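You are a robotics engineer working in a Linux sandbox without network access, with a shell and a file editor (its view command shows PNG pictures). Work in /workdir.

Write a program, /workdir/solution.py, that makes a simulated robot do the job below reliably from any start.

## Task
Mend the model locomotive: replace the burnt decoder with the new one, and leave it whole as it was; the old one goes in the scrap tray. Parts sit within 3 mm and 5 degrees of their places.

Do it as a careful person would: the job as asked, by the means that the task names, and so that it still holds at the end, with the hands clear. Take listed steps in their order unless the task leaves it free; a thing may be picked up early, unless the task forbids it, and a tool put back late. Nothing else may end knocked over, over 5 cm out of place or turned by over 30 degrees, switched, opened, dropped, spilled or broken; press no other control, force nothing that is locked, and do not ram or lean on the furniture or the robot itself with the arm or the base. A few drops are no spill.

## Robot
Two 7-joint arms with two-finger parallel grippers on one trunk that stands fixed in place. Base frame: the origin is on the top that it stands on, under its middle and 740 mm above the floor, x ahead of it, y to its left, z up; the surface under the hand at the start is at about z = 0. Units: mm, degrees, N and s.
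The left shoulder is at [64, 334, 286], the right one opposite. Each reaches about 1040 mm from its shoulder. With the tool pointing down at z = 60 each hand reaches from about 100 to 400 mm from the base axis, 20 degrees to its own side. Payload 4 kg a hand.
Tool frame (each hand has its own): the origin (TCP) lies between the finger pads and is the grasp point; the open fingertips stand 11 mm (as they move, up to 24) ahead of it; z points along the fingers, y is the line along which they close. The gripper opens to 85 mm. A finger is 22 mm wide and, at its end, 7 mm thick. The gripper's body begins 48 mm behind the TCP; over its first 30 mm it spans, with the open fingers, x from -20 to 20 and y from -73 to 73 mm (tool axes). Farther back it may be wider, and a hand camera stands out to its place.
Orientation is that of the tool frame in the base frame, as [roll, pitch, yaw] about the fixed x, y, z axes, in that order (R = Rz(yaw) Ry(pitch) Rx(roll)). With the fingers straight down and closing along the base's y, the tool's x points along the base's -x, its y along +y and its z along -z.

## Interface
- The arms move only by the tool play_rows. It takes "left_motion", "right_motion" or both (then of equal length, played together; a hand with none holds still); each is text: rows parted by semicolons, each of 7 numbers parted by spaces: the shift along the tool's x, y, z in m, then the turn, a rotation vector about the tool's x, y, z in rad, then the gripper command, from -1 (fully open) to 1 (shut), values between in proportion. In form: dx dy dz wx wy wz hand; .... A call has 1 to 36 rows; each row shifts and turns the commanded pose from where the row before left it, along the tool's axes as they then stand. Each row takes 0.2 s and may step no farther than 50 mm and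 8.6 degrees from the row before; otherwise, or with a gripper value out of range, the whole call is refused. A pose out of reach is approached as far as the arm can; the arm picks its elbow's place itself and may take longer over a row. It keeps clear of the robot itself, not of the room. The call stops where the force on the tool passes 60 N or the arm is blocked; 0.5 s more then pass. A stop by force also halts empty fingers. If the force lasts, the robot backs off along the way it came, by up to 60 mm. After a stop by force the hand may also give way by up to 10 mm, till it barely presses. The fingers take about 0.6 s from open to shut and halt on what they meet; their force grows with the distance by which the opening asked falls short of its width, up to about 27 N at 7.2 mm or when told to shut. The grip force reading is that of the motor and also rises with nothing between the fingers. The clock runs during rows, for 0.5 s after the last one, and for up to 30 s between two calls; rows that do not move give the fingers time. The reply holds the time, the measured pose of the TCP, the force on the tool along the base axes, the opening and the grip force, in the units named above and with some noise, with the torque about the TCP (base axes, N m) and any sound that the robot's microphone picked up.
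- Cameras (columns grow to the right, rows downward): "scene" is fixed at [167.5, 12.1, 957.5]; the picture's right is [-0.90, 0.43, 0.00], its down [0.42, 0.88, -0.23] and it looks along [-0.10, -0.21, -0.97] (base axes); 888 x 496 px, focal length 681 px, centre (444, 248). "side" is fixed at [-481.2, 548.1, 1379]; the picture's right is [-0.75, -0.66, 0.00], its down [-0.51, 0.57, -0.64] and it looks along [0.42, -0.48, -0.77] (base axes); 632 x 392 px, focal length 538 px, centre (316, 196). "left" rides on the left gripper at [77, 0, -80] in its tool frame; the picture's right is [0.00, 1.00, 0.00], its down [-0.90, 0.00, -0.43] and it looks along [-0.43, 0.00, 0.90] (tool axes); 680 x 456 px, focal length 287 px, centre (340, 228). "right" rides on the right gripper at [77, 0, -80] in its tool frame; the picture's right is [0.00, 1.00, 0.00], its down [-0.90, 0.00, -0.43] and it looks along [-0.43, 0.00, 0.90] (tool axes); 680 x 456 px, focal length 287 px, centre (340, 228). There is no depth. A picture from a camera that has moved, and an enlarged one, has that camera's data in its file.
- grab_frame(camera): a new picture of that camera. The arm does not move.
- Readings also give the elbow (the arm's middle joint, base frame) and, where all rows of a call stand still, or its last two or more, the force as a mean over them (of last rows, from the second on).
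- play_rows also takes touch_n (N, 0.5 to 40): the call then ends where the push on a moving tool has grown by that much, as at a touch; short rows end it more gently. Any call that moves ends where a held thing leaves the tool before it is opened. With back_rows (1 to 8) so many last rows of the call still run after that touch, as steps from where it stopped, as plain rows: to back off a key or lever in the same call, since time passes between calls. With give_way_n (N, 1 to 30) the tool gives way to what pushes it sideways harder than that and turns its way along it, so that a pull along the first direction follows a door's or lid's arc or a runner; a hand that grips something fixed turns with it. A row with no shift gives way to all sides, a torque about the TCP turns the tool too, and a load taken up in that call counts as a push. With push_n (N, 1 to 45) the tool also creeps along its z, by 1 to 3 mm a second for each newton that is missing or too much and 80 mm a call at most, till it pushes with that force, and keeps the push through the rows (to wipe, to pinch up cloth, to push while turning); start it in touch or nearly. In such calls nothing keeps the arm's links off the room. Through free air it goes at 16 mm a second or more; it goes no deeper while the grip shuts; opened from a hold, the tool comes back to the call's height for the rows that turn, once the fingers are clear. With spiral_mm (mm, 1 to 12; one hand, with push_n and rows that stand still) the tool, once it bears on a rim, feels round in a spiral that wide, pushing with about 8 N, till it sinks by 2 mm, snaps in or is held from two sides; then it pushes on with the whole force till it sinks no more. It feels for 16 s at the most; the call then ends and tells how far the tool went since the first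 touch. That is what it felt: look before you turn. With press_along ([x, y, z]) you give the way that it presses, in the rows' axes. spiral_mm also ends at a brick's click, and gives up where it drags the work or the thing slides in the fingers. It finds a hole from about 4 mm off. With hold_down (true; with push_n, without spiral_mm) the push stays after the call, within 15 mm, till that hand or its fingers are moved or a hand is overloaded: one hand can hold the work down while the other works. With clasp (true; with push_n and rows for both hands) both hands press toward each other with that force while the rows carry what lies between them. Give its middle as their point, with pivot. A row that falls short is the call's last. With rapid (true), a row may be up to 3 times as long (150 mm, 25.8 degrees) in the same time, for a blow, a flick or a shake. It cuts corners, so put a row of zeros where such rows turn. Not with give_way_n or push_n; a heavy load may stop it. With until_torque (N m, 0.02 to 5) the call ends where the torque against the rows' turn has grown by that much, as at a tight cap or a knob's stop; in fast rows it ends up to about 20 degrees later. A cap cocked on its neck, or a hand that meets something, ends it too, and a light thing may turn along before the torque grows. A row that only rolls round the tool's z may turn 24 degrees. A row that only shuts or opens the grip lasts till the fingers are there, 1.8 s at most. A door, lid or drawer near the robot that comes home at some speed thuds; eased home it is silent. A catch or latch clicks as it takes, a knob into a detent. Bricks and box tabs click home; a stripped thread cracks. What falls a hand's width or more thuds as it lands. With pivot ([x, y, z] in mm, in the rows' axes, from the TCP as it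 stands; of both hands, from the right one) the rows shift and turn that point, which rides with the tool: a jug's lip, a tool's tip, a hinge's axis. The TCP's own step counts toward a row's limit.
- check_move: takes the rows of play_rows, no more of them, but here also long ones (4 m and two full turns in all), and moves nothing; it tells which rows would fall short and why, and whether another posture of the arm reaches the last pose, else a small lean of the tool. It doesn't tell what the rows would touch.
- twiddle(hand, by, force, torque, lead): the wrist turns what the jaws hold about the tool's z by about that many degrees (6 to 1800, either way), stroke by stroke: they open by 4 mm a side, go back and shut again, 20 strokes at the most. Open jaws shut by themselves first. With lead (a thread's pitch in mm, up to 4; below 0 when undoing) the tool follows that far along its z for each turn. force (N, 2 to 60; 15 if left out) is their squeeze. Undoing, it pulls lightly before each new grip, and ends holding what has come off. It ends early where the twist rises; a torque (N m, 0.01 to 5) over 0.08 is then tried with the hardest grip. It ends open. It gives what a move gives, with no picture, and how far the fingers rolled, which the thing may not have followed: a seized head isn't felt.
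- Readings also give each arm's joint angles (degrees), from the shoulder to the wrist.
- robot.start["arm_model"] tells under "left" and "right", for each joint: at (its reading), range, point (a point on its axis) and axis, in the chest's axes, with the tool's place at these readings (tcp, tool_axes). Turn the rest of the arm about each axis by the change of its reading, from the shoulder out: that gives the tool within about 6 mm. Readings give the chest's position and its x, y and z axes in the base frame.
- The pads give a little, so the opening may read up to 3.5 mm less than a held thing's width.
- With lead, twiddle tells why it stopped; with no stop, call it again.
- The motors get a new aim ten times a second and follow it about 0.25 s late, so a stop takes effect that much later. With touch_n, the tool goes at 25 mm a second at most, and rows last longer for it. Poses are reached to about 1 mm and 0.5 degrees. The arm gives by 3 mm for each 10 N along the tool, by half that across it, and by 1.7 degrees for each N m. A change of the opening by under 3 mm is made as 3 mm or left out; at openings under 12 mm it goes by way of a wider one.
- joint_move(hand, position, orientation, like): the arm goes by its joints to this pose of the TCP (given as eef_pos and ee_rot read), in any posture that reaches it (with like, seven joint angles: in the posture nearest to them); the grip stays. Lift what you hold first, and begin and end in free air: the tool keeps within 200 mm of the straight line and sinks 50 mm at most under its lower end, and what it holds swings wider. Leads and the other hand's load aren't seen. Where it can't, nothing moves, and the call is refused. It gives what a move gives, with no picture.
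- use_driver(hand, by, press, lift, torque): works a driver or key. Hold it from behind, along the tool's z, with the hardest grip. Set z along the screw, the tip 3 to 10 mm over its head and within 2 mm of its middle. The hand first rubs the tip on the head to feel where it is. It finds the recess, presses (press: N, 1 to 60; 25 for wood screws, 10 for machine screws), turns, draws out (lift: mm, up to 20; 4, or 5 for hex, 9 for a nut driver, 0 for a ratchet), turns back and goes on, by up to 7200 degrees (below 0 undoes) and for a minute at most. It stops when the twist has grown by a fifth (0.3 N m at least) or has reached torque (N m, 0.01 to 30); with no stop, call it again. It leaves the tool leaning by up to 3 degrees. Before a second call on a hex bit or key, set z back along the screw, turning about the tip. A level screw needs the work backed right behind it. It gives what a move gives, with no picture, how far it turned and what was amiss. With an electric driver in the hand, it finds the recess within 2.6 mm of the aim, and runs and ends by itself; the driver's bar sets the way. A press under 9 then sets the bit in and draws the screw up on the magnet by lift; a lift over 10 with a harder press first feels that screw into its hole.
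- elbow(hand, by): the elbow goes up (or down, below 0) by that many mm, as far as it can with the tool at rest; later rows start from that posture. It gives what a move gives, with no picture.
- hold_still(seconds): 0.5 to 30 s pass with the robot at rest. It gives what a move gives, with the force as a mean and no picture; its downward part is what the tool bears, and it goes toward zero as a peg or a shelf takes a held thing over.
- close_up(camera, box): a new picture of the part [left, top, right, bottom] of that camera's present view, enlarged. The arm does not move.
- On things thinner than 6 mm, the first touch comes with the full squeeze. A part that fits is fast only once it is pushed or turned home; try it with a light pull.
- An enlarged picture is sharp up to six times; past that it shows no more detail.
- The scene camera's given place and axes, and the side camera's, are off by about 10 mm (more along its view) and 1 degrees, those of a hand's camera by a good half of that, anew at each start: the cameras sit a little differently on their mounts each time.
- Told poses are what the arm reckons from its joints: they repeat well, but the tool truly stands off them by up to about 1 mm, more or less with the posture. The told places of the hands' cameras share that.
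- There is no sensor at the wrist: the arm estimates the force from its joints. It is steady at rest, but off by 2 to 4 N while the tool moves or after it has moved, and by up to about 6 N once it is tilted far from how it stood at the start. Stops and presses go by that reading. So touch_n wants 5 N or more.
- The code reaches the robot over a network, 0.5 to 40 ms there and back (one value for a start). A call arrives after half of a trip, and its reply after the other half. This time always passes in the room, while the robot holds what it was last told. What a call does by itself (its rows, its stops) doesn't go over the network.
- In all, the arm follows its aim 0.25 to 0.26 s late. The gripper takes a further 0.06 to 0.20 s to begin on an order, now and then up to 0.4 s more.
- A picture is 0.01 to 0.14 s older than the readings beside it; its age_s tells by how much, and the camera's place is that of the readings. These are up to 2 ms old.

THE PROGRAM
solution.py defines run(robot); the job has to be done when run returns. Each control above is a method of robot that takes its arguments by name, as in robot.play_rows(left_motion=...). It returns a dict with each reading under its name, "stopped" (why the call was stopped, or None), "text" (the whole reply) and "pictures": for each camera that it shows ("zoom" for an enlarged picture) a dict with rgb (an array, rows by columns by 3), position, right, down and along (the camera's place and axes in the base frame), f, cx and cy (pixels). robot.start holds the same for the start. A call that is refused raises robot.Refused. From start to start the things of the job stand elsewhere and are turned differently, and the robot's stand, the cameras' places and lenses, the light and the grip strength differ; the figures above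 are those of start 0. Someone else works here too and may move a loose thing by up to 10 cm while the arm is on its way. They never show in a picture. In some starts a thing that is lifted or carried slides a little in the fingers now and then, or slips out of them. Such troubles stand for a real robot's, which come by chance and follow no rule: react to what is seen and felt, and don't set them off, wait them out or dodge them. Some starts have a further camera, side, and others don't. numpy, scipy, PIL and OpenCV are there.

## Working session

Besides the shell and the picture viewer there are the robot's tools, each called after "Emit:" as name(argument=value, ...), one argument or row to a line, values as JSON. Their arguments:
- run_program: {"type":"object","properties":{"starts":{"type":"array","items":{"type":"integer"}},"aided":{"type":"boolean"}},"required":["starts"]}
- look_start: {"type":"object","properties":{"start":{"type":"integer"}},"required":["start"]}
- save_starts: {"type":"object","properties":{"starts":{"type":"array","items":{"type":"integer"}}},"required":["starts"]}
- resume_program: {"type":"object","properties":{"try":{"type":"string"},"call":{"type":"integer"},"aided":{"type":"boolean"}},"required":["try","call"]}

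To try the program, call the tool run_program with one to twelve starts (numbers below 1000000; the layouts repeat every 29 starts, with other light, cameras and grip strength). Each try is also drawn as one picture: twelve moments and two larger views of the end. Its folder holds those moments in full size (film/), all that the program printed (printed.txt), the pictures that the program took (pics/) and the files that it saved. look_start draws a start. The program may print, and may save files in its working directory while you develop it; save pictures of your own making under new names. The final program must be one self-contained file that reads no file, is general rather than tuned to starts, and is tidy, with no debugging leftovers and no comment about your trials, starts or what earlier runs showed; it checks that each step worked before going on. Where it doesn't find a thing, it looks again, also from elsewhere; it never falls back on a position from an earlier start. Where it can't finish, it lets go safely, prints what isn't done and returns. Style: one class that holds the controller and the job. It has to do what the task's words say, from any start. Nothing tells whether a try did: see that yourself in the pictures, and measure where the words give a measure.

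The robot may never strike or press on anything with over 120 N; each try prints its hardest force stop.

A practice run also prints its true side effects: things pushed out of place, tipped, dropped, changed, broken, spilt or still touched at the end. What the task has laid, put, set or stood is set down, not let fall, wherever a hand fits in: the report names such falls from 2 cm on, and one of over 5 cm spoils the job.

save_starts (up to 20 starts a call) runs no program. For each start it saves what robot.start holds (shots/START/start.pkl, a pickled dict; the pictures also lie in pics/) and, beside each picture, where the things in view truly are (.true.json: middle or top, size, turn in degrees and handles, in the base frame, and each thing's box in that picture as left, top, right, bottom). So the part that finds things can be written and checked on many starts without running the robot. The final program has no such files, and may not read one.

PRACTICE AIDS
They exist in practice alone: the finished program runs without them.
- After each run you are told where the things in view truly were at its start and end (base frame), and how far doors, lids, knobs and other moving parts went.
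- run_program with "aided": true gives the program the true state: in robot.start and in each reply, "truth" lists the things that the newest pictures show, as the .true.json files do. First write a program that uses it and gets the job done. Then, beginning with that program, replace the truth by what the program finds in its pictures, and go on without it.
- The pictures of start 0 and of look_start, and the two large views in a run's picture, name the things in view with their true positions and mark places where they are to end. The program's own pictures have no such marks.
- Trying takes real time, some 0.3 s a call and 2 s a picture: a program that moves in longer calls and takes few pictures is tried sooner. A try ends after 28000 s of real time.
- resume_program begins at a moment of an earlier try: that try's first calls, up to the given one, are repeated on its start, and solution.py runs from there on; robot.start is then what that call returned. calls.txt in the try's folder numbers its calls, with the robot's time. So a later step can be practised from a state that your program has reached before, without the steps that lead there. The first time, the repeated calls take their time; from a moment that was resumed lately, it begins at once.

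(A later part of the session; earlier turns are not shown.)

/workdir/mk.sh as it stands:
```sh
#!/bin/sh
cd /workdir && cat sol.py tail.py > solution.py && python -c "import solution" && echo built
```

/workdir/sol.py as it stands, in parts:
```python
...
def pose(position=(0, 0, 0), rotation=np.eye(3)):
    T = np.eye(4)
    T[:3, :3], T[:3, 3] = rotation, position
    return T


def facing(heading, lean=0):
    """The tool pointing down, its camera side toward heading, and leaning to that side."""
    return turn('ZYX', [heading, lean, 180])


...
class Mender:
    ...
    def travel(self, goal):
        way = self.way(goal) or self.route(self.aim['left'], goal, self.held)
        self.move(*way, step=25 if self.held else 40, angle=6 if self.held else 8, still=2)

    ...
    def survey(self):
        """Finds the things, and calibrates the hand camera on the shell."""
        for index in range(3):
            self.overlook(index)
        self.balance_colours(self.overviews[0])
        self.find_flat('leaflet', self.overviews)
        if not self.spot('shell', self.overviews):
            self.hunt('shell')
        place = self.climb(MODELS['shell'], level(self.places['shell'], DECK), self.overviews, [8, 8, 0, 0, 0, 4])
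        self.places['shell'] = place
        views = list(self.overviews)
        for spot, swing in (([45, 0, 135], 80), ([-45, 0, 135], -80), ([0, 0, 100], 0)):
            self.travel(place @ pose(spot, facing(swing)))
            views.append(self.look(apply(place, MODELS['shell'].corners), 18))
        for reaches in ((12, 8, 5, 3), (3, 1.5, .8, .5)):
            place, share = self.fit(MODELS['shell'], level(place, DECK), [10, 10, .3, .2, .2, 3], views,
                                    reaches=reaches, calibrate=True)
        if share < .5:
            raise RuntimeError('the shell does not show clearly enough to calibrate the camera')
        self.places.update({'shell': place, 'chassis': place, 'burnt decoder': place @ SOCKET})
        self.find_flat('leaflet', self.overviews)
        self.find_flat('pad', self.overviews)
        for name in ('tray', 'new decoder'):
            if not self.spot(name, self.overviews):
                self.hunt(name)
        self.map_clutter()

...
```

Emit:
run_program(
  starts=[125,13,15,0,9,22,5,23],
  aided=true,
)

```text
start 125: the program ran to its end; ended at 22 s after 8 calls; force stops 0; side effects: none; picture: runs/045_start125/film.png
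truly, at the start (base frame, mm): new decoder middle [255.0, -52.0, 10.0], turned -145.0 degrees; locomotive shell middle [180.0, -220.0, 79.0], turned -90.0 degrees; scrap top [64.0, -124.0, 4.0], turned 175.0 degrees; locomotive leaflet middle [405.0, -237.0, 133.0], turned -94.0 degrees; locomotive chassis middle [180.0, -220.0, 46.0], turned -90.0 degrees; wiring chart middle [469.0, 295.0, 145.0], turned -90.0 degrees
truly, at the end (base frame, mm): new decoder middle [255.0, -52.0, 10.0], turned -145.0 degrees; locomotive shell middle [180.0, -220.0, 79.0], turned -90.0 degrees; locomotive chassis middle [180.0, -220.0, 46.0], turned -90.0 degrees; scrap tray middle [64.0, -124.0, 11.0], turned 175.0 degrees; antistatic pad middle [160.0, -55.0, 6.0], turned -90.0 degrees; locomotive leaflet middle [405.0, -237.0, 133.0], turned -94.0 degrees; blue plug middle [179.0, 80.0, 7.0], turned -90.0 degrees; blue lead middle [65.0, 109.0, 3.0]; blue plug middle [179.0, 138.0, 7.0], turned -90.0 degrees; yellow plug middle [176.0, 204.0, 7.0], turned -90.0 degrees
start right [ 180. -205.  670.] [  50.   23.   90.  104.  -24.   77. -135.] [ 399. -418.  286.]
parked right [  35. -362.  705.] [  41.   -6.   58.   82.    5.  102. -162.] [ 330. -450.  460.]
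end right [  36. -362.  705.] [  41.   -6.   58.   82.    5.  102. -162.] [ 330. -450.  460.]

start 13: the program ran to its end; ended at 26 s after 8 calls; force stops 0; side effects: none; picture: runs/045_start13/film.png
truly, at the start (base frame, mm): new decoder middle [254.0, -288.0, 10.0], turned 112.0 degrees; locomotive shell middle [180.0, -219.0, 79.0], turned -90.0 degrees; scrap top [75.0, -128.0, 4.0], turned -82.0 degrees; locomotive leaflet middle [415.0, -275.0, 133.0], turned -93.0 degrees; locomotive chassis middle [180.0, -220.0, 46.0], turned -90.0 degrees
truly, at the end (base frame, mm): new decoder middle [254.0, -288.0, 10.0], turned 112.0 degrees; locomotive shell middle [180.0, -219.0, 79.0], turned -90.0 degrees; scrap top [75.0, -128.0, 4.0], turned -82.0 degrees; locomotive chassis middle [180.0, -220.0, 46.0], turned -90.0 degrees; scrap tray middle [75.0, -128.0, 11.0], turned -82.0 degrees; antistatic pad middle [160.0, -55.0, 6.0], turned -90.0 degrees; locomotive leaflet middle [415.0, -275.0, 133.0], turned -93.0 degrees; blue plug middle [178.0, 80.0, 7.0], turned -90.0 degrees; blue lead middle [65.0, 109.0, 3.0]; blue plug middle [178.0, 138.0, 7.0], turned -90.0 degrees; yellow plug middle [176.0, 204.0, 7.0], turned -90.0 degrees
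start right [  79. -124.  652.] [ -97.  -29.  -49.  107.  -22.   92. -129.] [ 283. -362.  354.]
parked right [  34. -360.  705.] [  37.   -6.   55.   82.    5.  102. -162.] [ 330. -450.  460.]
end right [  34. -360.  705.] [  37.   -6.   55.   82.    5.  102. -162.] [ 330. -450.  460.]

start 15: the program ran to its end; ended at 23 s after 8 calls; force stops 0; side effects: none; picture: runs/045_start15/film.png
truly, at the start (base frame, mm): new decoder middle [98.0, -66.0, 10.0], turned 88.0 degrees; locomotive shell middle [180.0, -220.0, 79.0], turned -90.0 degrees; scrap top [70.0, -163.0, 4.0], turned -99.0 degrees; locomotive leaflet middle [406.0, -173.0, 133.0], turned -89.0 degrees; wiring chart middle [469.0, 295.0, 145.0], turned -90.0 degrees; locomotive chassis middle [180.0, -220.0, 46.0], turned -90.0 degrees
truly, at the end (base frame, mm): new decoder middle [98.0, -66.0, 10.0], turned 88.0 degrees; locomotive shell middle [180.0, -220.0, 79.0], turned -90.0 degrees; locomotive chassis middle [180.0, -220.0, 46.0], turned -90.0 degrees; scrap tray middle [70.0, -163.0, 11.0], turned -99.0 degrees; antistatic pad middle [160.0, -55.0, 6.0], turned -90.0 degrees; locomotive leaflet middle [406.0, -173.0, 133.0], turned -89.0 degrees; blue plug middle [179.0, 80.0, 7.0], turned -90.0 degrees; blue lead middle [65.0, 109.0, 3.0]; blue plug middle [179.0, 138.0, 7.0], turned -90.0 degrees; yellow plug middle [176.0, 204.0, 7.0], turned -90.0 degrees
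start right [ 185. -219.  672.] [  45.   23.   87.  101.  -23.   78. -134.] [ 401. -438.  298.]
parked right [  35. -362.  705.] [  40.   -6.   57.   82.    5.  102. -162.] [ 330. -451.  460.]
end right [  36. -361.  705.] [  40.   -6.   57.   82.    5.  102. -162.] [ 330. -450.  460.]

start 0: the program ran to its end; ended at 27 s after 8 calls; force stops 0; side effects: none; picture: runs/045_start0/film.png
truly, at the start (base frame, mm): new decoder middle [272.0, -247.0, 10.0], turned 47.0 degrees; locomotive shell middle [180.0, -220.0, 79.0], turned -90.0 degrees; scrap top [91.0, -194.0, 4.0], turned 78.0 degrees; locomotive leaflet middle [407.0, -227.0, 133.0], turned -88.0 degrees; locomotive chassis middle [180.0, -220.0, 46.0], turned -90.0 degrees; scrap tray middle [91.0, -194.0, 11.0], turned 78.0 degrees; antistatic pad middle [160.0, -55.0, 6.0], turned -90.0 degrees; wiring chart middle [469.0, 295.0, 145.0], turned -90.0 degrees; blue plug middle [179.0, 80.0, 7.0], turned -90.0 degrees
truly, at the end (base frame, mm): new decoder middle [272.0, -247.0, 10.0], turned 47.0 degrees; locomotive shell middle [180.0, -220.0, 79.0], turned -90.0 degrees; locomotive chassis middle [180.0, -220.0, 46.0], turned -90.0 degrees; scrap tray middle [91.0, -194.0, 11.0], turned 78.0 degrees; antistatic pad middle [160.0, -55.0, 6.0], turned -90.0 degrees; locomotive leaflet middle [407.0, -227.0, 133.0], turned -88.0 degrees; blue plug middle [179.0, 80.0, 7.0], turned -90.0 degrees; blue lead middle [65.0, 109.0, 3.0]; blue plug middle [179.0, 138.0, 7.0], turned -90.0 degrees; yellow plug middle [176.0, 204.0, 7.0], turned -90.0 degrees
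start right [  76. -127.  654.] [ -97.  -28.  -52.  113.  -22.   86. -130.] [ 283. -362.  318.]
parked right [  34. -360.  705.] [  38.   -6.   55.   82.    5.  102. -162.] [ 330. -450.  460.]
end right [  34. -360.  705.] [  38.   -6.   55.   82.    5.  102. -162.] [ 330. -450.  460.]

start 9: the program ran to its end; ended at 22 s after 8 calls; force stops 0; side effects: none; picture: runs/045_start9/film.png
truly, at the start (base frame, mm): new decoder middle [255.0, -52.0, 10.0], turned -145.0 degrees; locomotive shell middle [180.0, -220.0, 79.0], turned -90.0 degrees; scrap top [64.0, -124.0, 4.0], turned 175.0 degrees; locomotive leaflet middle [405.0, -237.0, 133.0], turned -94.0 degrees; locomotive chassis middle [180.0, -220.0, 46.0], turned -90.0 degrees
truly, at the end (base frame, mm): new decoder middle [255.0, -52.0, 10.0], turned -145.0 degrees; locomotive shell middle [180.0, -220.0, 79.0], turned -90.0 degrees; scrap top [64.0, -124.0, 4.0], turned 175.0 degrees; locomotive chassis middle [180.0, -220.0, 46.0], turned -90.0 degrees; scrap tray middle [64.0, -124.0, 11.0], turned 175.0 degrees; antistatic pad middle [160.0, -55.0, 6.0], turned -90.0 degrees; locomotive leaflet middle [405.0, -237.0, 133.0], turned -94.0 degrees; blue plug middle [179.0, 80.0, 7.0], turned -90.0 degrees; blue lead middle [65.0, 109.0, 3.0]; blue plug middle [179.0, 138.0, 7.0], turned -90.0 degrees; yellow plug middle [176.0, 204.0, 7.0], turned -90.0 degrees
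start right [  43. -328.  706.] [ -24.   -2.   -6.   96.   -0.   87. -161.] [ 341. -423.  377.]
parked right [  37. -359.  705.] [  39.   -6.   56.   81.    5.  102. -162.] [ 330. -449.  460.]
end right [  37. -359.  705.] [  39.   -6.   56.   81.    5.  102. -162.] [ 330. -449.  460.]

start 22: the program ran to its end; ended at 27 s after 8 calls; force stops 0; side effects: none; picture: runs/045_start22/film.png
truly, at the start (base frame, mm): new decoder middle [258.0, -261.0, 10.0], turned -153.0 degrees; locomotive shell middle [180.0, -220.0, 79.0], turned -90.0 degrees; scrap top [63.0, -139.0, 4.0], turned 158.0 degrees; locomotive leaflet middle [415.0, -234.0, 133.0], turned -95.0 degrees; locomotive chassis middle [180.0, -220.0, 46.0], turned -90.0 degrees; wiring chart middle [469.0, 295.0, 145.0], turned -90.0 degrees; antistatic pad middle [160.0, -55.0, 6.0], turned -90.0 degrees
truly, at the end (base frame, mm): new decoder middle [258.0, -261.0, 10.0], turned -153.0 degrees; locomotive shell middle [180.0, -220.0, 79.0], turned -90.0 degrees; locomotive chassis middle [180.0, -220.0, 46.0], turned -90.0 degrees; scrap tray middle [63.0, -139.0, 11.0], turned 158.0 degrees; antistatic pad middle [160.0, -55.0, 6.0], turned -90.0 degrees; locomotive leaflet middle [415.0, -234.0, 133.0], turned -95.0 degrees; blue plug middle [179.0, 80.0, 7.0], turned -90.0 degrees; blue lead middle [65.0, 109.0, 3.0]; blue plug middle [179.0, 138.0, 7.0], turned -90.0 degrees
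start right [  74. -131.  657.] [ -96.  -28.  -56.  109.  -22.   87. -135.] [ 300. -348.  328.]
parked right [  33. -361.  705.] [  38.   -6.   55.   82.    5.  102. -162.] [ 330. -450.  460.]
end right [  33. -361.  705.] [  38.   -6.   55.   82.    5.  102. -162.] [ 330. -450.  460.]

start 5: the program ran to its end; ended at 27 s after 8 calls; force stops 0; side effects: none; picture: runs/045_start5/film.png
truly, at the start (base frame, mm): new decoder middle [228.0, -9.0, 10.0], turned 64.0 degrees; locomotive shell middle [180.0, -220.0, 79.0], turned -90.0 degrees; scrap top [63.0, -155.0, 4.0], turned -120.0 degrees; locomotive leaflet middle [387.0, -288.0, 133.0], turned -95.0 degrees; locomotive chassis middle [180.0, -220.0, 46.0], turned -90.0 degrees; scrap tray middle [63.0, -155.0, 11.0], turned -120.0 degrees; antistatic pad middle [160.0, -55.0, 6.0], turned -90.0 degrees; wiring chart middle [469.0, 295.0, 145.0], turned -90.0 degrees
truly, at the end (base frame, mm): new decoder middle [228.0, -9.0, 10.0], turned 64.0 degrees; locomotive shell middle [180.0, -220.0, 79.0], turned -90.0 degrees; scrap top [63.0, -155.0, 4.0], turned -120.0 degrees; locomotive chassis middle [180.0, -220.0, 46.0], turned -90.0 degrees; scrap tray middle [63.0, -155.0, 11.0], turned -120.0 degrees; locomotive leaflet middle [387.0, -288.0, 133.0], turned -95.0 degrees; antistatic pad middle [160.0, -55.0, 6.0], turned -90.0 degrees; blue plug middle [179.0, 80.0, 7.0], turned -90.0 degrees; blue lead middle [65.0, 109.0, 3.0]; blue plug middle [179.0, 138.0, 7.0], turned -90.0 degrees
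start right [  71. -137.  660.] [ -96.  -27.  -53.  118.  -21.   79. -130.] [ 274. -370.  288.]
parked right [  35. -361.  705.] [  39.   -6.   56.   82.    5.  102. -162.] [ 330. -450.  460.]
end right [  35. -361.  705.] [  39.   -6.   56.   82.    5.  102. -162.] [ 330. -450.  460.]

start 23: the program ran to its end; ended at 20 s after 8 calls; force stops 0; side effects: none; picture: runs/045_start23/film.png
truly, at the start (base frame, mm): new decoder middle [226.0, -75.0, 10.0], turned -133.0 degrees; locomotive shell middle [180.0, -220.0, 79.0], turned -90.0 degrees; scrap top [74.0, -160.0, 4.0], turned -180.0 degrees; locomotive leaflet middle [386.0, -172.0, 133.0], turned -89.0 degrees; wiring chart middle [469.0, 295.0, 145.0], turned -90.0 degrees
truly, at the end (base frame, mm): new decoder middle [226.0, -75.0, 10.0], turned -133.0 degrees; locomotive shell middle [180.0, -220.0, 79.0], turned -90.0 degrees; scrap top [74.0, -160.0, 4.0], turned -180.0 degrees; locomotive chassis middle [180.0, -220.0, 46.0], turned -90.0 degrees; scrap tray middle [74.0, -160.0, 11.0], turned -180.0 degrees; locomotive leaflet middle [386.0, -172.0, 133.0], turned -89.0 degrees; antistatic pad middle [160.0, -55.0, 6.0], turned -90.0 degrees; blue plug middle [179.0, 80.0, 7.0], turned -90.0 degrees; blue lead middle [65.0, 109.0, 3.0]; blue plug middle [179.0, 138.0, 7.0], turned -90.0 degrees; yellow plug middle [176.0, 204.0, 7.0], turned -90.0 degrees
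start right [ 161. -263.  689.] [  38.   16.   77.   87.  -15.   90. -141.] [ 411. -455.  376.]
parked right [  35. -363.  705.] [  40.   -6.   57.   82.    5.  102. -162.] [ 330. -450.  460.]
end right [  35. -363.  705.] [  40.   -6.   57.   82.    5.  102. -162.] [ 330. -450.  460.]
```

```bash
cd /workdir && python - <<'E'
s=open('sol.py').read()
old="""            self.travel(place @ pose(spot, facing(swing)))
"""
new="""            stops = [place @ pose(spot, facing(share * swing)) for share in (1, .7, .4)]
            self.travel(next(filter(self.way, stops), stops[0]))
"""
assert old in s
open('sol.py','w').write(s.replace(old,new))
E
./mk.sh; for d in runs/02[5-9]* runs/03[0-7]* runs/04[12]*; do [ -f $d/log.txt ] && { n=$(grep -c 'Setback' $d/log.txt); [ $n -gt 0 ] && echo "$d: $(grep -E 'Setback|Not done' $d/log.txt | sed 's/## Setback: //' | cut -c1-60 | uniq -c | tr -s ' ' | tr '\n' ';' | cut -c1-330)"; }; done 2>/dev/null
```

```text
built
runs/025_start13:  1 stopped in row 12 (left hand): the held thing left the tool;; 1 the shell could not be made out; 4 the shell lies so that the hand cannot take it; 1 ## Not done: taking the shell off; putting the burnt decoder;
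runs/025_start14:  1 the arm fell short of its aim; 6 there is no room for the shell; 1 ## Not done: putting the shell back on;
runs/025_start15:  1 stopped in row 19 (left hand): the held thing left the tool;;
runs/025_start16:  1 the arm fell short of its aim; 1 stopped in row 5 (left hand): the held thing left the tool; ; 4 the burnt decoder could not be made out; 1 the arm fell short of its aim; 1 the burnt decoder could not be made out; 1 ## Not done: putting the burnt decoder in the scrap tray; pl;
runs/025_start6:  2 the arm fell short of its aim;
runs/025_start7:  7 there is no room for the shell; 1 ## Not done: taking the shell off; putting the burnt decoder;
runs/026_start14:  1 the new decoder is not where it was; 1 the arm fell short of its aim; 2 the shell has slid in the fingers; 1 the arm fell short of its aim; 1 the shell has slid in the fingers; 1 something is in the way of the shell; 1 there is no room for the shell; 1 ## Not done: putting the shell back on;
runs/026_start9:  1 the new decoder is not where it was; 5 the new decoder lies so that the hand cannot take it; 1 ## Not done: plugging the new decoder in; putting the shell ;
runs/027_start9:  3 there was no room to take the new decoder;
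runs/028_start11:  1 the arm fell short of its aim; 1 there is no room for the new decoder;
runs/028_start14:  1 something is in the way of the shell;
runs/029_start0:  1 the shell is not where it was;
runs/029_start12:  1 the new decoder has slid in the fingers; 1 the arm fell short of its aim;
runs/029_start21:  1 the shell is not where it was;
runs/029_start4:  1 stopped in row 4 (left hand): the held thing left the tool; ; 1 stopped in row 7 (left hand): the held thing left the tool; ;
runs/029_start6:  1 there is no room for the new decoder;
runs/030_start10:  1 the new decoder is not where it was;
runs/030_start13:  1 the shell is not where it was;
runs/030_start15:  1 the arm fell short of its aim;
runs/030_start17:  1 the arm fell short of its aim; 3 the shell did not come loose; 1 stopped in row 21 (left hand): the force on the tool passed ; 8 there is no room for the shell;
runs/031_start104:  8 the shell did not come loose; 1 ## Not done: taking the shell off; putting the burnt decoder;
runs/037_start109:  1 stopped in row 6 (left hand): the held thing left the tool; ; 1 the shell has slid in the fingers;
runs/037_start113:  1 the new decoder is not where it was;
runs/037_start114:  4 the shell did not come loose; 4 the arm fell short of its aim; 1 ## Not done: taking the shell off; putting the burnt decoder;
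runs/042_start123:  1 the new decoder is not where it was;
runs/042_start125:  1 the arm fell short of its aim;
```

Emit:
run_program(
  starts=[201,202,203,204,205,206,207,208],
  aided=true,
)

```text
start 201: the program ran to its end; ended at 363 s after 271 calls; force stops 0; side effects: none; picture: runs/046_start201/film.png
truly, at the start (base frame, mm): new decoder middle [214.0, -71.0, 10.0], turned -116.0 degrees; locomotive shell middle [180.0, -220.0, 79.0], turned -90.0 degrees; scrap top [80.0, -220.0, 4.0], turned 159.0 degrees; locomotive leaflet middle [390.0, -240.0, 133.0], turned -84.0 degrees; locomotive chassis middle [180.0, -220.0, 46.0], turned -90.0 degrees; wiring chart middle [469.0, 295.0, 145.0], turned -90.0 degrees; scrap tray middle [80.0, -220.0, 11.0], turned 159.0 degrees
truly, at the end (base frame, mm): new decoder middle [180.0, -241.0, 64.0], turned -90.0 degrees; locomotive shell middle [181.0, -220.0, 79.0], turned -90.0 degrees; burnt decoder middle [82.0, -212.0, 14.0], turned 38.0 degrees; scrap top [80.0, -220.0, 4.0], turned 159.0 degrees; locomotive chassis middle [181.0, -221.0, 46.0], turned -90.0 degrees; scrap tray middle [80.0, -220.0, 11.0], turned 159.0 degrees; locomotive leaflet middle [390.0, -240.0, 133.0], turned -84.0 degrees; antistatic pad middle [160.0, -55.0, 6.0], turned -90.0 degrees; blue plug middle [179.0, 80.0, 7.0], turned -90.0 degrees; blue lead middle [65.0, 109.0, 3.0]; blue plug middle [179.0, 138.0, 7.0], turned -90.0 degrees
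Setback: the shell has slid in the fingers
Setback: the shell is not where it was
calls 271 checks 85 pics 56 sim 363 real 667 cpu 101

start 202: the program ran to its end; ended at 306 s after 221 calls; force stops 0; side effects: none; picture: runs/046_start202/film.png
truly, at the start (base frame, mm): new decoder middle [162.0, 26.0, 10.0], turned -159.0 degrees; locomotive shell middle [180.0, -220.0, 79.0], turned -90.0 degrees; scrap top [87.0, -230.0, 4.0], turned -176.0 degrees; locomotive leaflet middle [345.0, -223.0, 133.0], turned -95.0 degrees; locomotive chassis middle [180.0, -220.0, 46.0], turned -90.0 degrees; wiring chart middle [469.0, 295.0, 145.0], turned -90.0 degrees
truly, at the end (base frame, mm): new decoder middle [180.0, -239.0, 64.0], turned -90.0 degrees; locomotive shell middle [180.0, -219.0, 79.0], turned -89.0 degrees; burnt decoder middle [89.0, -222.0, 14.0], turned 36.0 degrees; scrap top [87.0, -230.0, 4.0], turned -176.0 degrees; locomotive chassis middle [180.0, -219.0, 46.0], turned -90.0 degrees; locomotive leaflet middle [345.0, -223.0, 133.0], turned -95.0 degrees; scrap tray middle [87.0, -230.0, 11.0], turned -176.0 degrees; antistatic pad middle [160.0, -55.0, 6.0], turned -90.0 degrees; blue plug middle [179.0, 80.0, 7.0], turned -90.0 degrees; blue lead middle [65.0, 109.0, 3.0]; blue plug middle [179.0, 138.0, 7.0], turned -90.0 degrees
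Setback: the shell is not where it was
calls 221 checks 68 pics 47 sim 306 real 563 cpu 89

start 203: the program ran to its end; ended at 291 s after 199 calls; force stops 0; side effects: none; picture: runs/046_start203/film.png
truly, at the start (base frame, mm): new decoder middle [272.0, -247.0, 10.0], turned 47.0 degrees; locomotive shell middle [180.0, -219.0, 79.0], turned -90.0 degrees; scrap top [91.0, -194.0, 4.0], turned 78.0 degrees; locomotive leaflet middle [407.0, -227.0, 133.0], turned -88.0 degrees; locomotive chassis middle [180.0, -220.0, 46.0], turned -90.0 degrees; scrap tray middle [91.0, -194.0, 11.0], turned 78.0 degrees; antistatic pad middle [160.0, -55.0, 6.0], turned -90.0 degrees; blue plug middle [178.0, 80.0, 7.0], turned -90.0 degrees
truly, at the end (base frame, mm): new decoder middle [179.0, -240.0, 65.0], turned -92.0 degrees; locomotive shell middle [180.0, -219.0, 80.0], turned -92.0 degrees; burnt decoder middle [93.0, -195.0, 14.0], turned -162.0 degrees; scrap top [91.0, -194.0, 4.0], turned 78.0 degrees; locomotive chassis middle [179.0, -221.0, 47.0], turned -92.0 degrees; scrap tray middle [91.0, -194.0, 11.0], turned 78.0 degrees; locomotive leaflet middle [407.0, -227.0, 133.0], turned -88.0 degrees; antistatic pad middle [160.0, -55.0, 6.0], turned -90.0 degrees; blue plug middle [178.0, 80.0, 7.0], turned -90.0 degrees; blue lead middle [65.0, 109.0, 3.0]; blue plug middle [178.0, 138.0, 7.0], turned -90.0 degrees
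calls 199 checks 56 pics 42 sim 291 real 514 cpu 71

start 204: the program ran to its end; ended at 283 s after 201 calls; force stops 0; side effects: none; picture: runs/046_start204/film.png
truly, at the start (base frame, mm): new decoder middle [127.0, 38.0, 10.0], turned -121.0 degrees; locomotive shell middle [180.0, -220.0, 79.0], turned -90.0 degrees; scrap top [74.0, -190.0, 4.0], turned -6.0 degrees; locomotive leaflet middle [380.0, -165.0, 133.0], turned -80.0 degrees; locomotive chassis middle [180.0, -220.0, 46.0], turned -90.0 degrees; scrap tray middle [74.0, -190.0, 11.0], turned -6.0 degrees; wiring chart middle [469.0, 295.0, 145.0], turned -90.0 degrees
truly, at the end (base frame, mm): new decoder middle [180.0, -241.0, 64.0], turned -90.0 degrees; locomotive shell middle [180.0, -220.0, 79.0], turned -90.0 degrees; burnt decoder middle [74.0, -192.0, 14.0], turned 143.0 degrees; scrap top [74.0, -190.0, 4.0], turned -6.0 degrees; locomotive chassis middle [180.0, -221.0, 46.0], turned -90.0 degrees; scrap tray middle [74.0, -190.0, 11.0], turned -6.0 degrees; locomotive leaflet middle [380.0, -165.0, 133.0], turned -80.0 degrees; antistatic pad middle [160.0, -55.0, 6.0], turned -90.0 degrees; blue plug middle [179.0, 80.0, 7.0], turned -90.0 degrees; blue lead middle [65.0, 109.0, 3.0]; blue plug middle [179.0, 138.0, 7.0], turned -90.0 degrees
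calls 201 checks 58 pics 44 sim 283 real 529 cpu 68

start 205: the program ran to its end; ended at 250 s after 191 calls; force stops 0; side effects: none; picture: runs/046_start205/film.png
truly, at the start (base frame, mm): new decoder middle [249.0, -224.0, 10.0], turned 11.0 degrees; locomotive shell middle [180.0, -219.0, 79.0], turned -90.0 degrees; scrap top [68.0, -166.0, 4.0], turned -37.0 degrees; locomotive leaflet middle [397.0, -226.0, 133.0], turned -90.0 degrees; wiring chart middle [469.0, 295.0, 145.0], turned -90.0 degrees
truly, at the end (base frame, mm): locomotive shell middle [180.0, -220.0, 79.0], turned -90.0 degrees; burnt decoder middle [68.0, -166.0, 14.0], turned -37.0 degrees; scrap top [68.0, -166.0, 4.0], turned -37.0 degrees; locomotive chassis middle [180.0, -220.0, 46.0], turned -90.0 degrees; scrap tray middle [68.0, -166.0, 11.0], turned -37.0 degrees; locomotive leaflet middle [397.0, -226.0, 133.0], turned -90.0 degrees; antistatic pad middle [160.0, -55.0, 6.0], turned -90.0 degrees; blue plug middle [178.0, 80.0, 7.0], turned -90.0 degrees; blue lead middle [65.0, 109.0, 3.0]; blue plug middle [178.0, 138.0, 7.0], turned -90.0 degrees
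calls 191 checks 56 pics 42 sim 250 real 430 cpu 59

start 206: the program ran to its end; ended at 254 s after 192 calls; force stops 0; side effects: none; picture: runs/046_start206/film.png
truly, at the start (base frame, mm): new decoder middle [257.0, -24.0, 10.0], turned 34.0 degrees; locomotive shell middle [180.0, -220.0, 79.0], turned -90.0 degrees; scrap top [81.0, -152.0, 4.0], turned -1.0 degrees; locomotive leaflet middle [406.0, -279.0, 133.0], turned -83.0 degrees; locomotive chassis middle [180.0, -220.0, 46.0], turned -90.0 degrees; wiring chart middle [469.0, 295.0, 145.0], turned -90.0 degrees; scrap tray middle [81.0, -152.0, 11.0], turned -1.0 degrees
truly, at the end (base frame, mm): new decoder middle [180.0, -239.0, 64.0], turned -90.0 degrees; locomotive shell middle [180.0, -219.0, 79.0], turned -90.0 degrees; burnt decoder middle [83.0, -152.0, 14.0], turned -119.0 degrees; scrap top [81.0, -152.0, 4.0], turned -1.0 degrees; locomotive chassis middle [180.0, -219.0, 46.0], turned -90.0 degrees; scrap tray middle [81.0, -152.0, 11.0], turned -1.0 degrees; locomotive leaflet middle [406.0, -279.0, 133.0], turned -83.0 degrees; antistatic pad middle [160.0, -55.0, 6.0], turned -90.0 degrees; blue plug middle [179.0, 80.0, 7.0], turned -90.0 degrees; blue lead middle [65.0, 109.0, 3.0]; blue plug middle [179.0, 138.0, 7.0], turned -90.0 degrees
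calls 192 checks 56 pics 42 sim 254 real 468 cpu 60

start 207: the program ran to its end; ended at 257 s after 188 calls; force stops 0; side effects: none; picture: runs/046_start207/film.png
truly, at the start (base frame, mm): new decoder middle [280.0, -278.0, 10.0], turned 179.0 degrees; locomotive shell middle [180.0, -220.0, 79.0], turned -90.0 degrees; scrap top [68.0, -123.0, 4.0], turned 95.0 degrees; locomotive leaflet middle [429.0, -170.0, 133.0], turned -90.0 degrees; wiring chart middle [469.0, 295.0, 145.0], turned -90.0 degrees; locomotive chassis middle [180.0, -220.0, 46.0], turned -90.0 degrees
truly, at the end (base frame, mm): new decoder middle [180.0, -240.0, 64.0], turned -90.0 degrees; locomotive shell middle [180.0, -220.0, 79.0], turned -90.0 degrees; burnt decoder middle [69.0, -123.0, 14.0], turned -85.0 degrees; scrap top [68.0, -123.0, 4.0], turned 95.0 degrees; locomotive chassis middle [180.0, -220.0, 46.0], turned -90.0 degrees; scrap tray middle [68.0, -123.0, 11.0], turned 95.0 degrees; antistatic pad middle [160.0, -55.0, 6.0], turned -90.0 degrees; locomotive leaflet middle [429.0, -170.0, 133.0], turned -90.0 degrees; blue plug middle [179.0, 80.0, 7.0], turned -90.0 degrees; blue lead middle [65.0, 109.0, 3.0]; blue plug middle [179.0, 138.0, 7.0], turned -90.0 degrees
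calls 188 checks 56 pics 42 sim 257 real 502 cpu 69

start 208: the program ran to its end; ended at 477 s after 392 calls; force stops 0; side effects: none; picture: runs/046_start208/film.png
truly, at the start (base frame, mm): new decoder middle [228.0, -9.0, 10.0], turned 64.0 degrees; locomotive shell middle [180.0, -220.0, 79.0], turned -90.0 degrees; scrap top [63.0, -155.0, 4.0], turned -120.0 degrees; locomotive leaflet middle [387.0, -288.0, 133.0], turned -95.0 degrees; locomotive chassis middle [180.0, -220.0, 46.0], turned -90.0 degrees; wiring chart middle [469.0, 295.0, 145.0], turned -90.0 degrees
truly, at the end (base frame, mm): new decoder middle [167.0, 29.0, 10.0], turned -89.0 degrees; locomotive shell middle [384.0, 3.0, 29.0], turned 0.0 degrees; burnt decoder middle [65.0, -156.0, 14.0], turned -60.0 degrees; scrap top [63.0, -155.0, 4.0], turned -120.0 degrees; blue plug middle [179.0, 80.0, 7.0], turned -90.0 degrees; antistatic pad middle [160.0, -55.0, 6.0], turned -90.0 degrees; blue plug middle [179.0, 138.0, 7.0], turned -90.0 degrees; blue lead middle [65.0, 109.0, 3.0]; yellow plug middle [176.0, 204.0, 7.0], turned -90.0 degrees; scrap tray middle [63.0, -155.0, 11.0], turned -120.0 degrees; yellow lead middle [65.0, 233.0, 3.0]; yellow plug middle [176.0, 262.0, 7.0], turned -90.0 degrees; locomotive chassis middle [180.0, -220.0, 46.0], turned -90.0 degrees; red plug middle [176.0, 328.0, 7.0], turned -90.0 degrees; locomotive leaflet middle [387.0, -288.0, 133.0], turned -95.0 degrees; wiring chart middle [469.0, 295.0, 145.0], turned -90.0 degrees
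Setback: the new decoder is not where it was
Setback: there was no room to take the new decoder
Setback: the new decoder did not snap home
Setback: there was no room to take the new decoder
Setback: there was no room to take the new decoder
Setback: there was no room to take the new decoder
Setback: there was no room to take the new decoder
Setback: there was no room to take the new decoder
Not done: plugging the new decoder in; putting the shell back on
calls 392 checks 174 pics 57 sim 477 real 785 cpu 137
```

```bash
cd /workdir && cat lg.sh; grep -n -E '^(E|##)' runs/046_start208/log.txt | cut -c1-200 | sed -n '28,120p'
```

```text
#!/bin/sh
# lg.sh run [from-pattern] [n] [all]
f=$(ls -d /workdir/runs/$1 | head -1)/log.txt
awk -v p="${2:-.}" '$0~p{on=1} on' $f | { if [ -n "$4" ]; then cat; else grep -E '^E|^##|heard|stopped|reach,|check '; fi; } | sed 's/stopped in row \([0-9]*\) (left hand): the force on the tool changed by as much as was asked.*/TOUCH row \1/; s/; the commanded pose.*//; s/ truth / tr/; s/\.0,/,/g; s/\.0\]/]/g; s/left hand would fall short: //; s/; no clear posture.*//; s/; another posture.*/ ALT/;s/ decoder//' | awk '/ check /{c++; if(c>2) next} !/ check /{if(c>2) print "   ...",c,"checks"; c=0} {print}' | cut -c1-175 | head -${3:-40}
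83:E21 search new decoder [228.1 -9.8 10.0 -1.4 0.1 63.7] v[21, 22] like 0.87 cpu 4 truth [228.0, -9.0, 10.0] y64.0 t0
84:## pick new decoder w18 tool [228 -10 32 179 0 64]
87:E22 track new decoder [228.1 -9.8 10.0 -1.4 0.1 63.7] v[23] share 0.00 truth [301.0, 22.0, 9.0] y51.0 t90
88:## Setback: the new decoder is not where it was
94:E23 search new decoder [228.1 -9.8 10.0 -1.4 0.1 63.7] v[24, 25] like 0.00 cpu 0 truth [301.0, 22.0, 9.0] y51.0 t90
98:E24 search new decoder [296.6 25.3 6.8 4.0 2.4 52.9] v[26, 27, 28] like 0.47 cpu 16 truth [301.0, 22.0, 9.0] y51.0 t90
101:E25 search new decoder [302.0 21.6 9.3 -92.7 -1.1 50.9] v[29, 30] like 0.48 cpu 11 truth [301.0, 22.0, 9.0] y51.0 t90
107:## Setback: there was no room to take the new decoder
113:E26 search new decoder [251.1 25.2 3.5 -1.7 -0.3 80.7] v[31, 32] like 0.78 cpu 4 truth [251.0, 26.0, 10.0] y81.0 t180
116:E27 search new decoder [251.1 25.2 4.1 0.3 1.1 81.6] v[33, 34] like 0.64 cpu 4 truth [251.0, 26.0, 10.0] y81.0 t180
117:## pick new decoder w18 tool [251 22 28 -180 -9 82]
120:E28 track new decoder [250.9 24.8 3.3 0.2 0.5 80.6] v[35] share 0.78 truth [251.0, 26.0, 10.0] y81.0 t180
124:E29 track new decoder [250.9 25.0 3.1 0.3 0.1 80.8] v[36] share 0.71 truth [251.0, 26.0, 10.0] y81.0 t180
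128:E30 grip new decoder [251.7 24.1 33.0 -0.1 0.4 80.2] v[37] in hand [-1.5 0.9 24.3 -0.3 -10.4 0.2] truth [251.0, 25.0, 40.0] y80.0 t180
130:E31 board chassis [181.5 -219.9 50.1 0.0 0.2 -90.2] v[38] share 0.99 truth [180.0, -220.0, 46.0] y-90.0 t0
131:E32 grip new decoder [182.7 -225.7 124.3 -0.1 -0.8 -90.3] v[39] in hand [-0.1 -1.4 24.4 -0.4 -9.9 0.4] truth [182.0, -225.0, 132.0] y-90.0 t179
133:E33 grip new decoder [180.0 -240.3 90.4 0.3 0.0 -90.2] v[40] in hand [0.1 -1.3 24.5 -0.4 -9.9 0.4] truth [179.0, -240.0, 98.0] y-90.0 t180
140:E34 board chassis [181.4 -219.7 50.2 0.0 0.2 -90.2] v[41] share 1.00 truth [180.0, -220.0, 46.0] y-90.0 t0
141:E35 grip new decoder [180.7 -223.9 123.7 -0.0 0.2 -90.3] v[42] in hand [-0.0 -1.2 24.4 -0.4 -9.9 0.4] truth [180.0, -224.0, 131.0] y-90.0 t180
143:E36 grip new decoder [181.6 -239.8 91.3 -0.0 0.2 -90.3] v[43] in hand [0.1 -1.2 24.5 -0.4 -9.9 0.4] truth [181.0, -240.0, 99.0] y-90.0 t180
149:E37 board chassis [181.4 -219.8 50.2 0.0 0.2 -90.2] v[44] share 1.00 truth [180.0, -220.0, 46.0] y-90.0 t0
150:E38 grip new decoder [181.5 -223.7 124.0 -0.0 0.2 -90.3] v[45] in hand [0.1 -1.2 24.5 -0.4 -9.9 0.4] truth [181.0, -223.0, 131.0] y-90.0 t180
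152:E39 grip new decoder [181.1 -240.5 91.8 -0.0 0.2 -90.3] v[46] in hand [0.1 -1.2 24.5 -0.4 -9.9 0.4] truth [180.0, -240.0, 99.0] y-90.0 t180
157:## Setback: the new decoder did not snap home
166:E40 search new decoder [192.4 28.0 10.6 -179.9 -0.7 -89.3] v[47, 48] like 0.81 cpu 4 truth [192.0, 29.0, 10.0] y-90.0 t180
172:## Setback: there was no room to take the new decoder
178:E41 search new decoder [168.3 27.2 11.1 179.4 -0.7 -89.4] v[49, 50] like 0.81 cpu 4 truth [168.0, 28.0, 10.0] y-90.0 t180
186:## Setback: there was no room to take the new decoder
192:E42 search new decoder [143.0 28.4 10.8 179.3 -0.9 -89.6] v[51, 52] like 0.81 cpu 4 truth [142.0, 29.0, 10.0] y-90.0 t180
200:## Setback: there was no room to take the new decoder
206:E43 search new decoder [168.1 27.6 11.2 179.6 -0.8 -89.7] v[53, 54] like 0.81 cpu 4 truth [167.0, 28.0, 10.0] y-90.0 t180
214:## Setback: there was no room to take the new decoder
220:E44 search new decoder [145.3 27.7 11.2 179.5 -0.8 -89.5] v[55, 56] like 0.80 cpu 4 truth [144.0, 28.0, 10.0] y-90.0 t180
228:## Setback: there was no room to take the new decoder
231:## Not done: plugging the new decoder in; putting the shell back on
```

View /workdir/runs/046_start208/film.png

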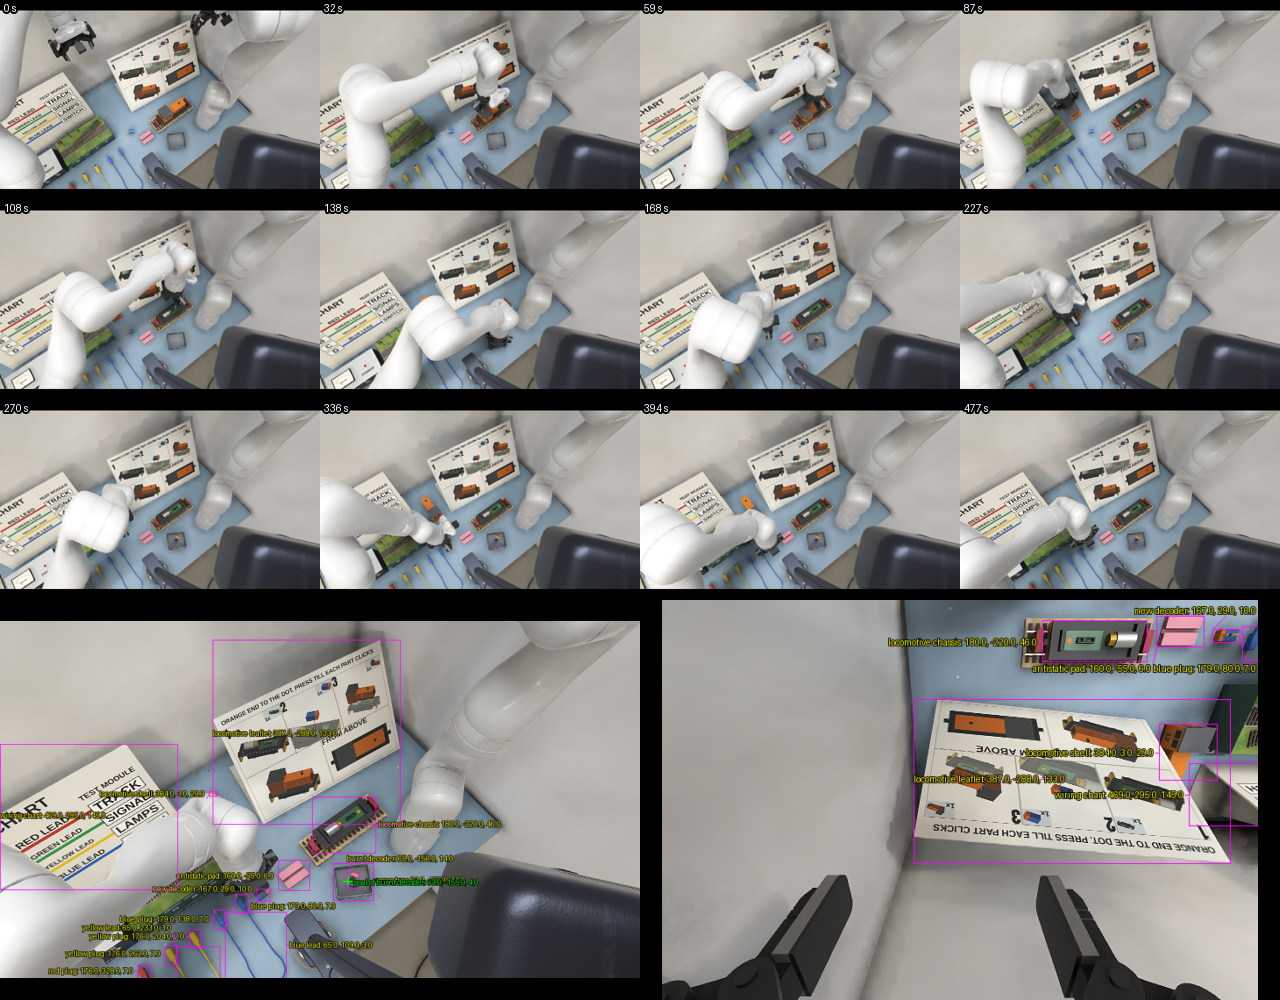

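```bash
cd /workdir && grep -n -E '^(E|##)|heard' runs/046_start203/log.txt | grep -E 'chassis|shell|heard|pick' | sed 's/stopped in row \([0-9]*\) (left hand): the force on the tool changed by as much as was asked/TOUCH \1/' | cut -c1-210
```

```text
9:E1 search shell [182.4 -220.8 35.1 2.7 -4.5 -90.2] v[0, 1, 2] like 0.75 cpu 4 truth [180.0, -219.0, 79.0] y-90.0 t0
13:E2 cal shell [180.1 -219.0 51.0 0.2 0.1 -89.9] v[0, 1, 2, 3, 4, 5] share 0.85 mount [3.92 0.19 0.91 -0.30 0.16 0.47] truth [180.0, -219.0, 79.0] y-90.0 t0
14:E3 cal shell [180.2 -219.0 51.0 0.3 0.1 -90.0] v[0, 1, 2, 3, 4, 5] share 0.86 mount [4.01 0.36 0.89 -0.25 0.13 0.53] truth [180.0, -219.0, 79.0] y-90.0 t0
22:E8 search shell [180.5 -218.9 50.8 0.6 0.3 -90.1] v[6, 7] like 0.91 cpu 2 truth [180.0, -219.0, 79.0] y-90.0 t0
23:## pick shell w38 tool [180 -222 77 -179 0 -90]
26:E9 track shell [180.2 -219.6 51.4 0.2 0.1 -90.0] v[8] share 0.93 truth [180.0, -219.0, 79.0] y-90.0 t0
32:E10 track shell [179.9 -219.6 51.4 -0.0 0.0 -89.8] v[9] share 0.92 truth [180.0, -219.0, 79.0] y-90.0 t0
37: 48   t72 p6 [179.5 -222.1 92.6] [-180.0 0.0 -89.9] F[1.2 -0.5 -3.4] w38.1  heard: pop
39:E11 grip shell [179.4 -220.4 116.6 0.3 -1.9 -90.1] v[10] in hand [-2.0 -0.2 30.7 0.3 1.9 0.2] truth [179.0, -219.0, 142.0] y-90.0 t3
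41:E12 grip shell [144.8 28.5 34.8 0.1 0.0 -0.1] v[11] in hand [-1.4 -1.1 31.0 0.2 1.9 0.1] truth [144.0, 28.0, 61.0] y0.0 t1
44:E13 grip shell [143.3 26.8 3.8 0.1 0.3 -0.1] v[12] in hand [-1.4 -1.1 31.0 0.2 1.8 0.1] truth [142.0, 26.0, 30.0] y0.0 t1
47:## Done: taking the shell off
52:E15 board chassis [180.1 -219.2 50.5 -0.3 -0.0 -90.2] v[13, 14] share 0.86 truth [180.0, -220.0, 46.0] y-90.0 t0
53:## pick burnt decoder w18 tool [180 -239 86 180 -0 -90]
63: 81   t118 p13 [179.5 -234.3 95.8] [180.0 -9.0 -89.7] F[-0.4 0.8 -2.4] w18.0  heard: pop
82:## pick new decoder w18 tool [272 -245 33 178 1 47]
98:E26 board chassis [179.6 -220.2 50.6 0.1 0.1 -90.1] v[27] share 0.99 truth [179.0, -221.0, 46.0] y-90.0 t0
105:138   t205 p3 [179.6 -240.9 86.1] [179.9 0.4 -90.1] F[0.4 0.0 3.2] w18.0  the left tool went since the first touch: [-0.3, 1.0, -5.7] | heard: snap | stopped in row 3 (left hand): it sank and bears again, o
114:E30 board chassis [179.7 -220.2 50.3 -0.3 -0.0 -90.3] v[30, 31] share 0.89 truth [179.0, -221.0, 46.0] y-90.0 t0
118:E31 search shell [142.6 27.9 0.2 1.3 -0.1 -0.2] v[32, 33] like 0.92 cpu 4 truth [142.0, 26.0, 29.0] y0.0 t0
119:## pick shell w38 tool [146 27 27 -179 -0 -0]
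122:E32 track shell [143.0 27.1 0.6 0.5 -0.0 -0.0] v[34] share 0.89 truth [142.0, 26.0, 29.0] y0.0 t0
127:E33 track shell [143.4 26.5 0.3 0.0 0.1 0.1] v[35] share 0.94 truth [142.0, 26.0, 29.0] y0.0 t0
132:E34 grip shell [142.9 27.6 31.1 -0.2 0.0 0.4] v[36] in hand [-3.1 -0.8 25.7 -0.2 -0.1 -0.2] truth [142.0, 27.0, 59.0] y0.0 t0
134:E35 board chassis [179.3 -220.3 49.1 -0.0 0.2 -90.0] v[37] share 1.00 truth [179.0, -221.0, 46.0] y-90.0 t0
135:E36 grip shell [179.7 -145.8 110.0 -0.0 0.0 -90.5] v[38] in hand [-4.2 0.3 25.4 -0.1 -0.2 0.2] truth [180.0, -146.0, 138.0] y-90.0 t0
137:E37 grip shell [180.1 -219.5 77.2 0.5 -1.7 -90.1] v[39] in hand [-3.8 -0.0 26.8 0.2 1.8 0.3] truth [180.0, -218.0, 103.0] y-90.0 t3
141:186   t276 p3 [181.1 -224.6 81.7] [178.7 2.2 -91.6] F[-0.8 1.1 0.5] w38.1  the left tool went since the first touch: [1.2, 0.0, -0.4] | heard: snap | stopped in row 3 (left hand): it sank and bears again, o
149:E38 search shell [180.1 -219.8 51.9 0.6 -1.4 -91.6] v[40, 41] like 0.91 cpu 2 truth [180.0, -219.0, 80.0] y-92.0 t2
150:## Done: putting the shell back on
```

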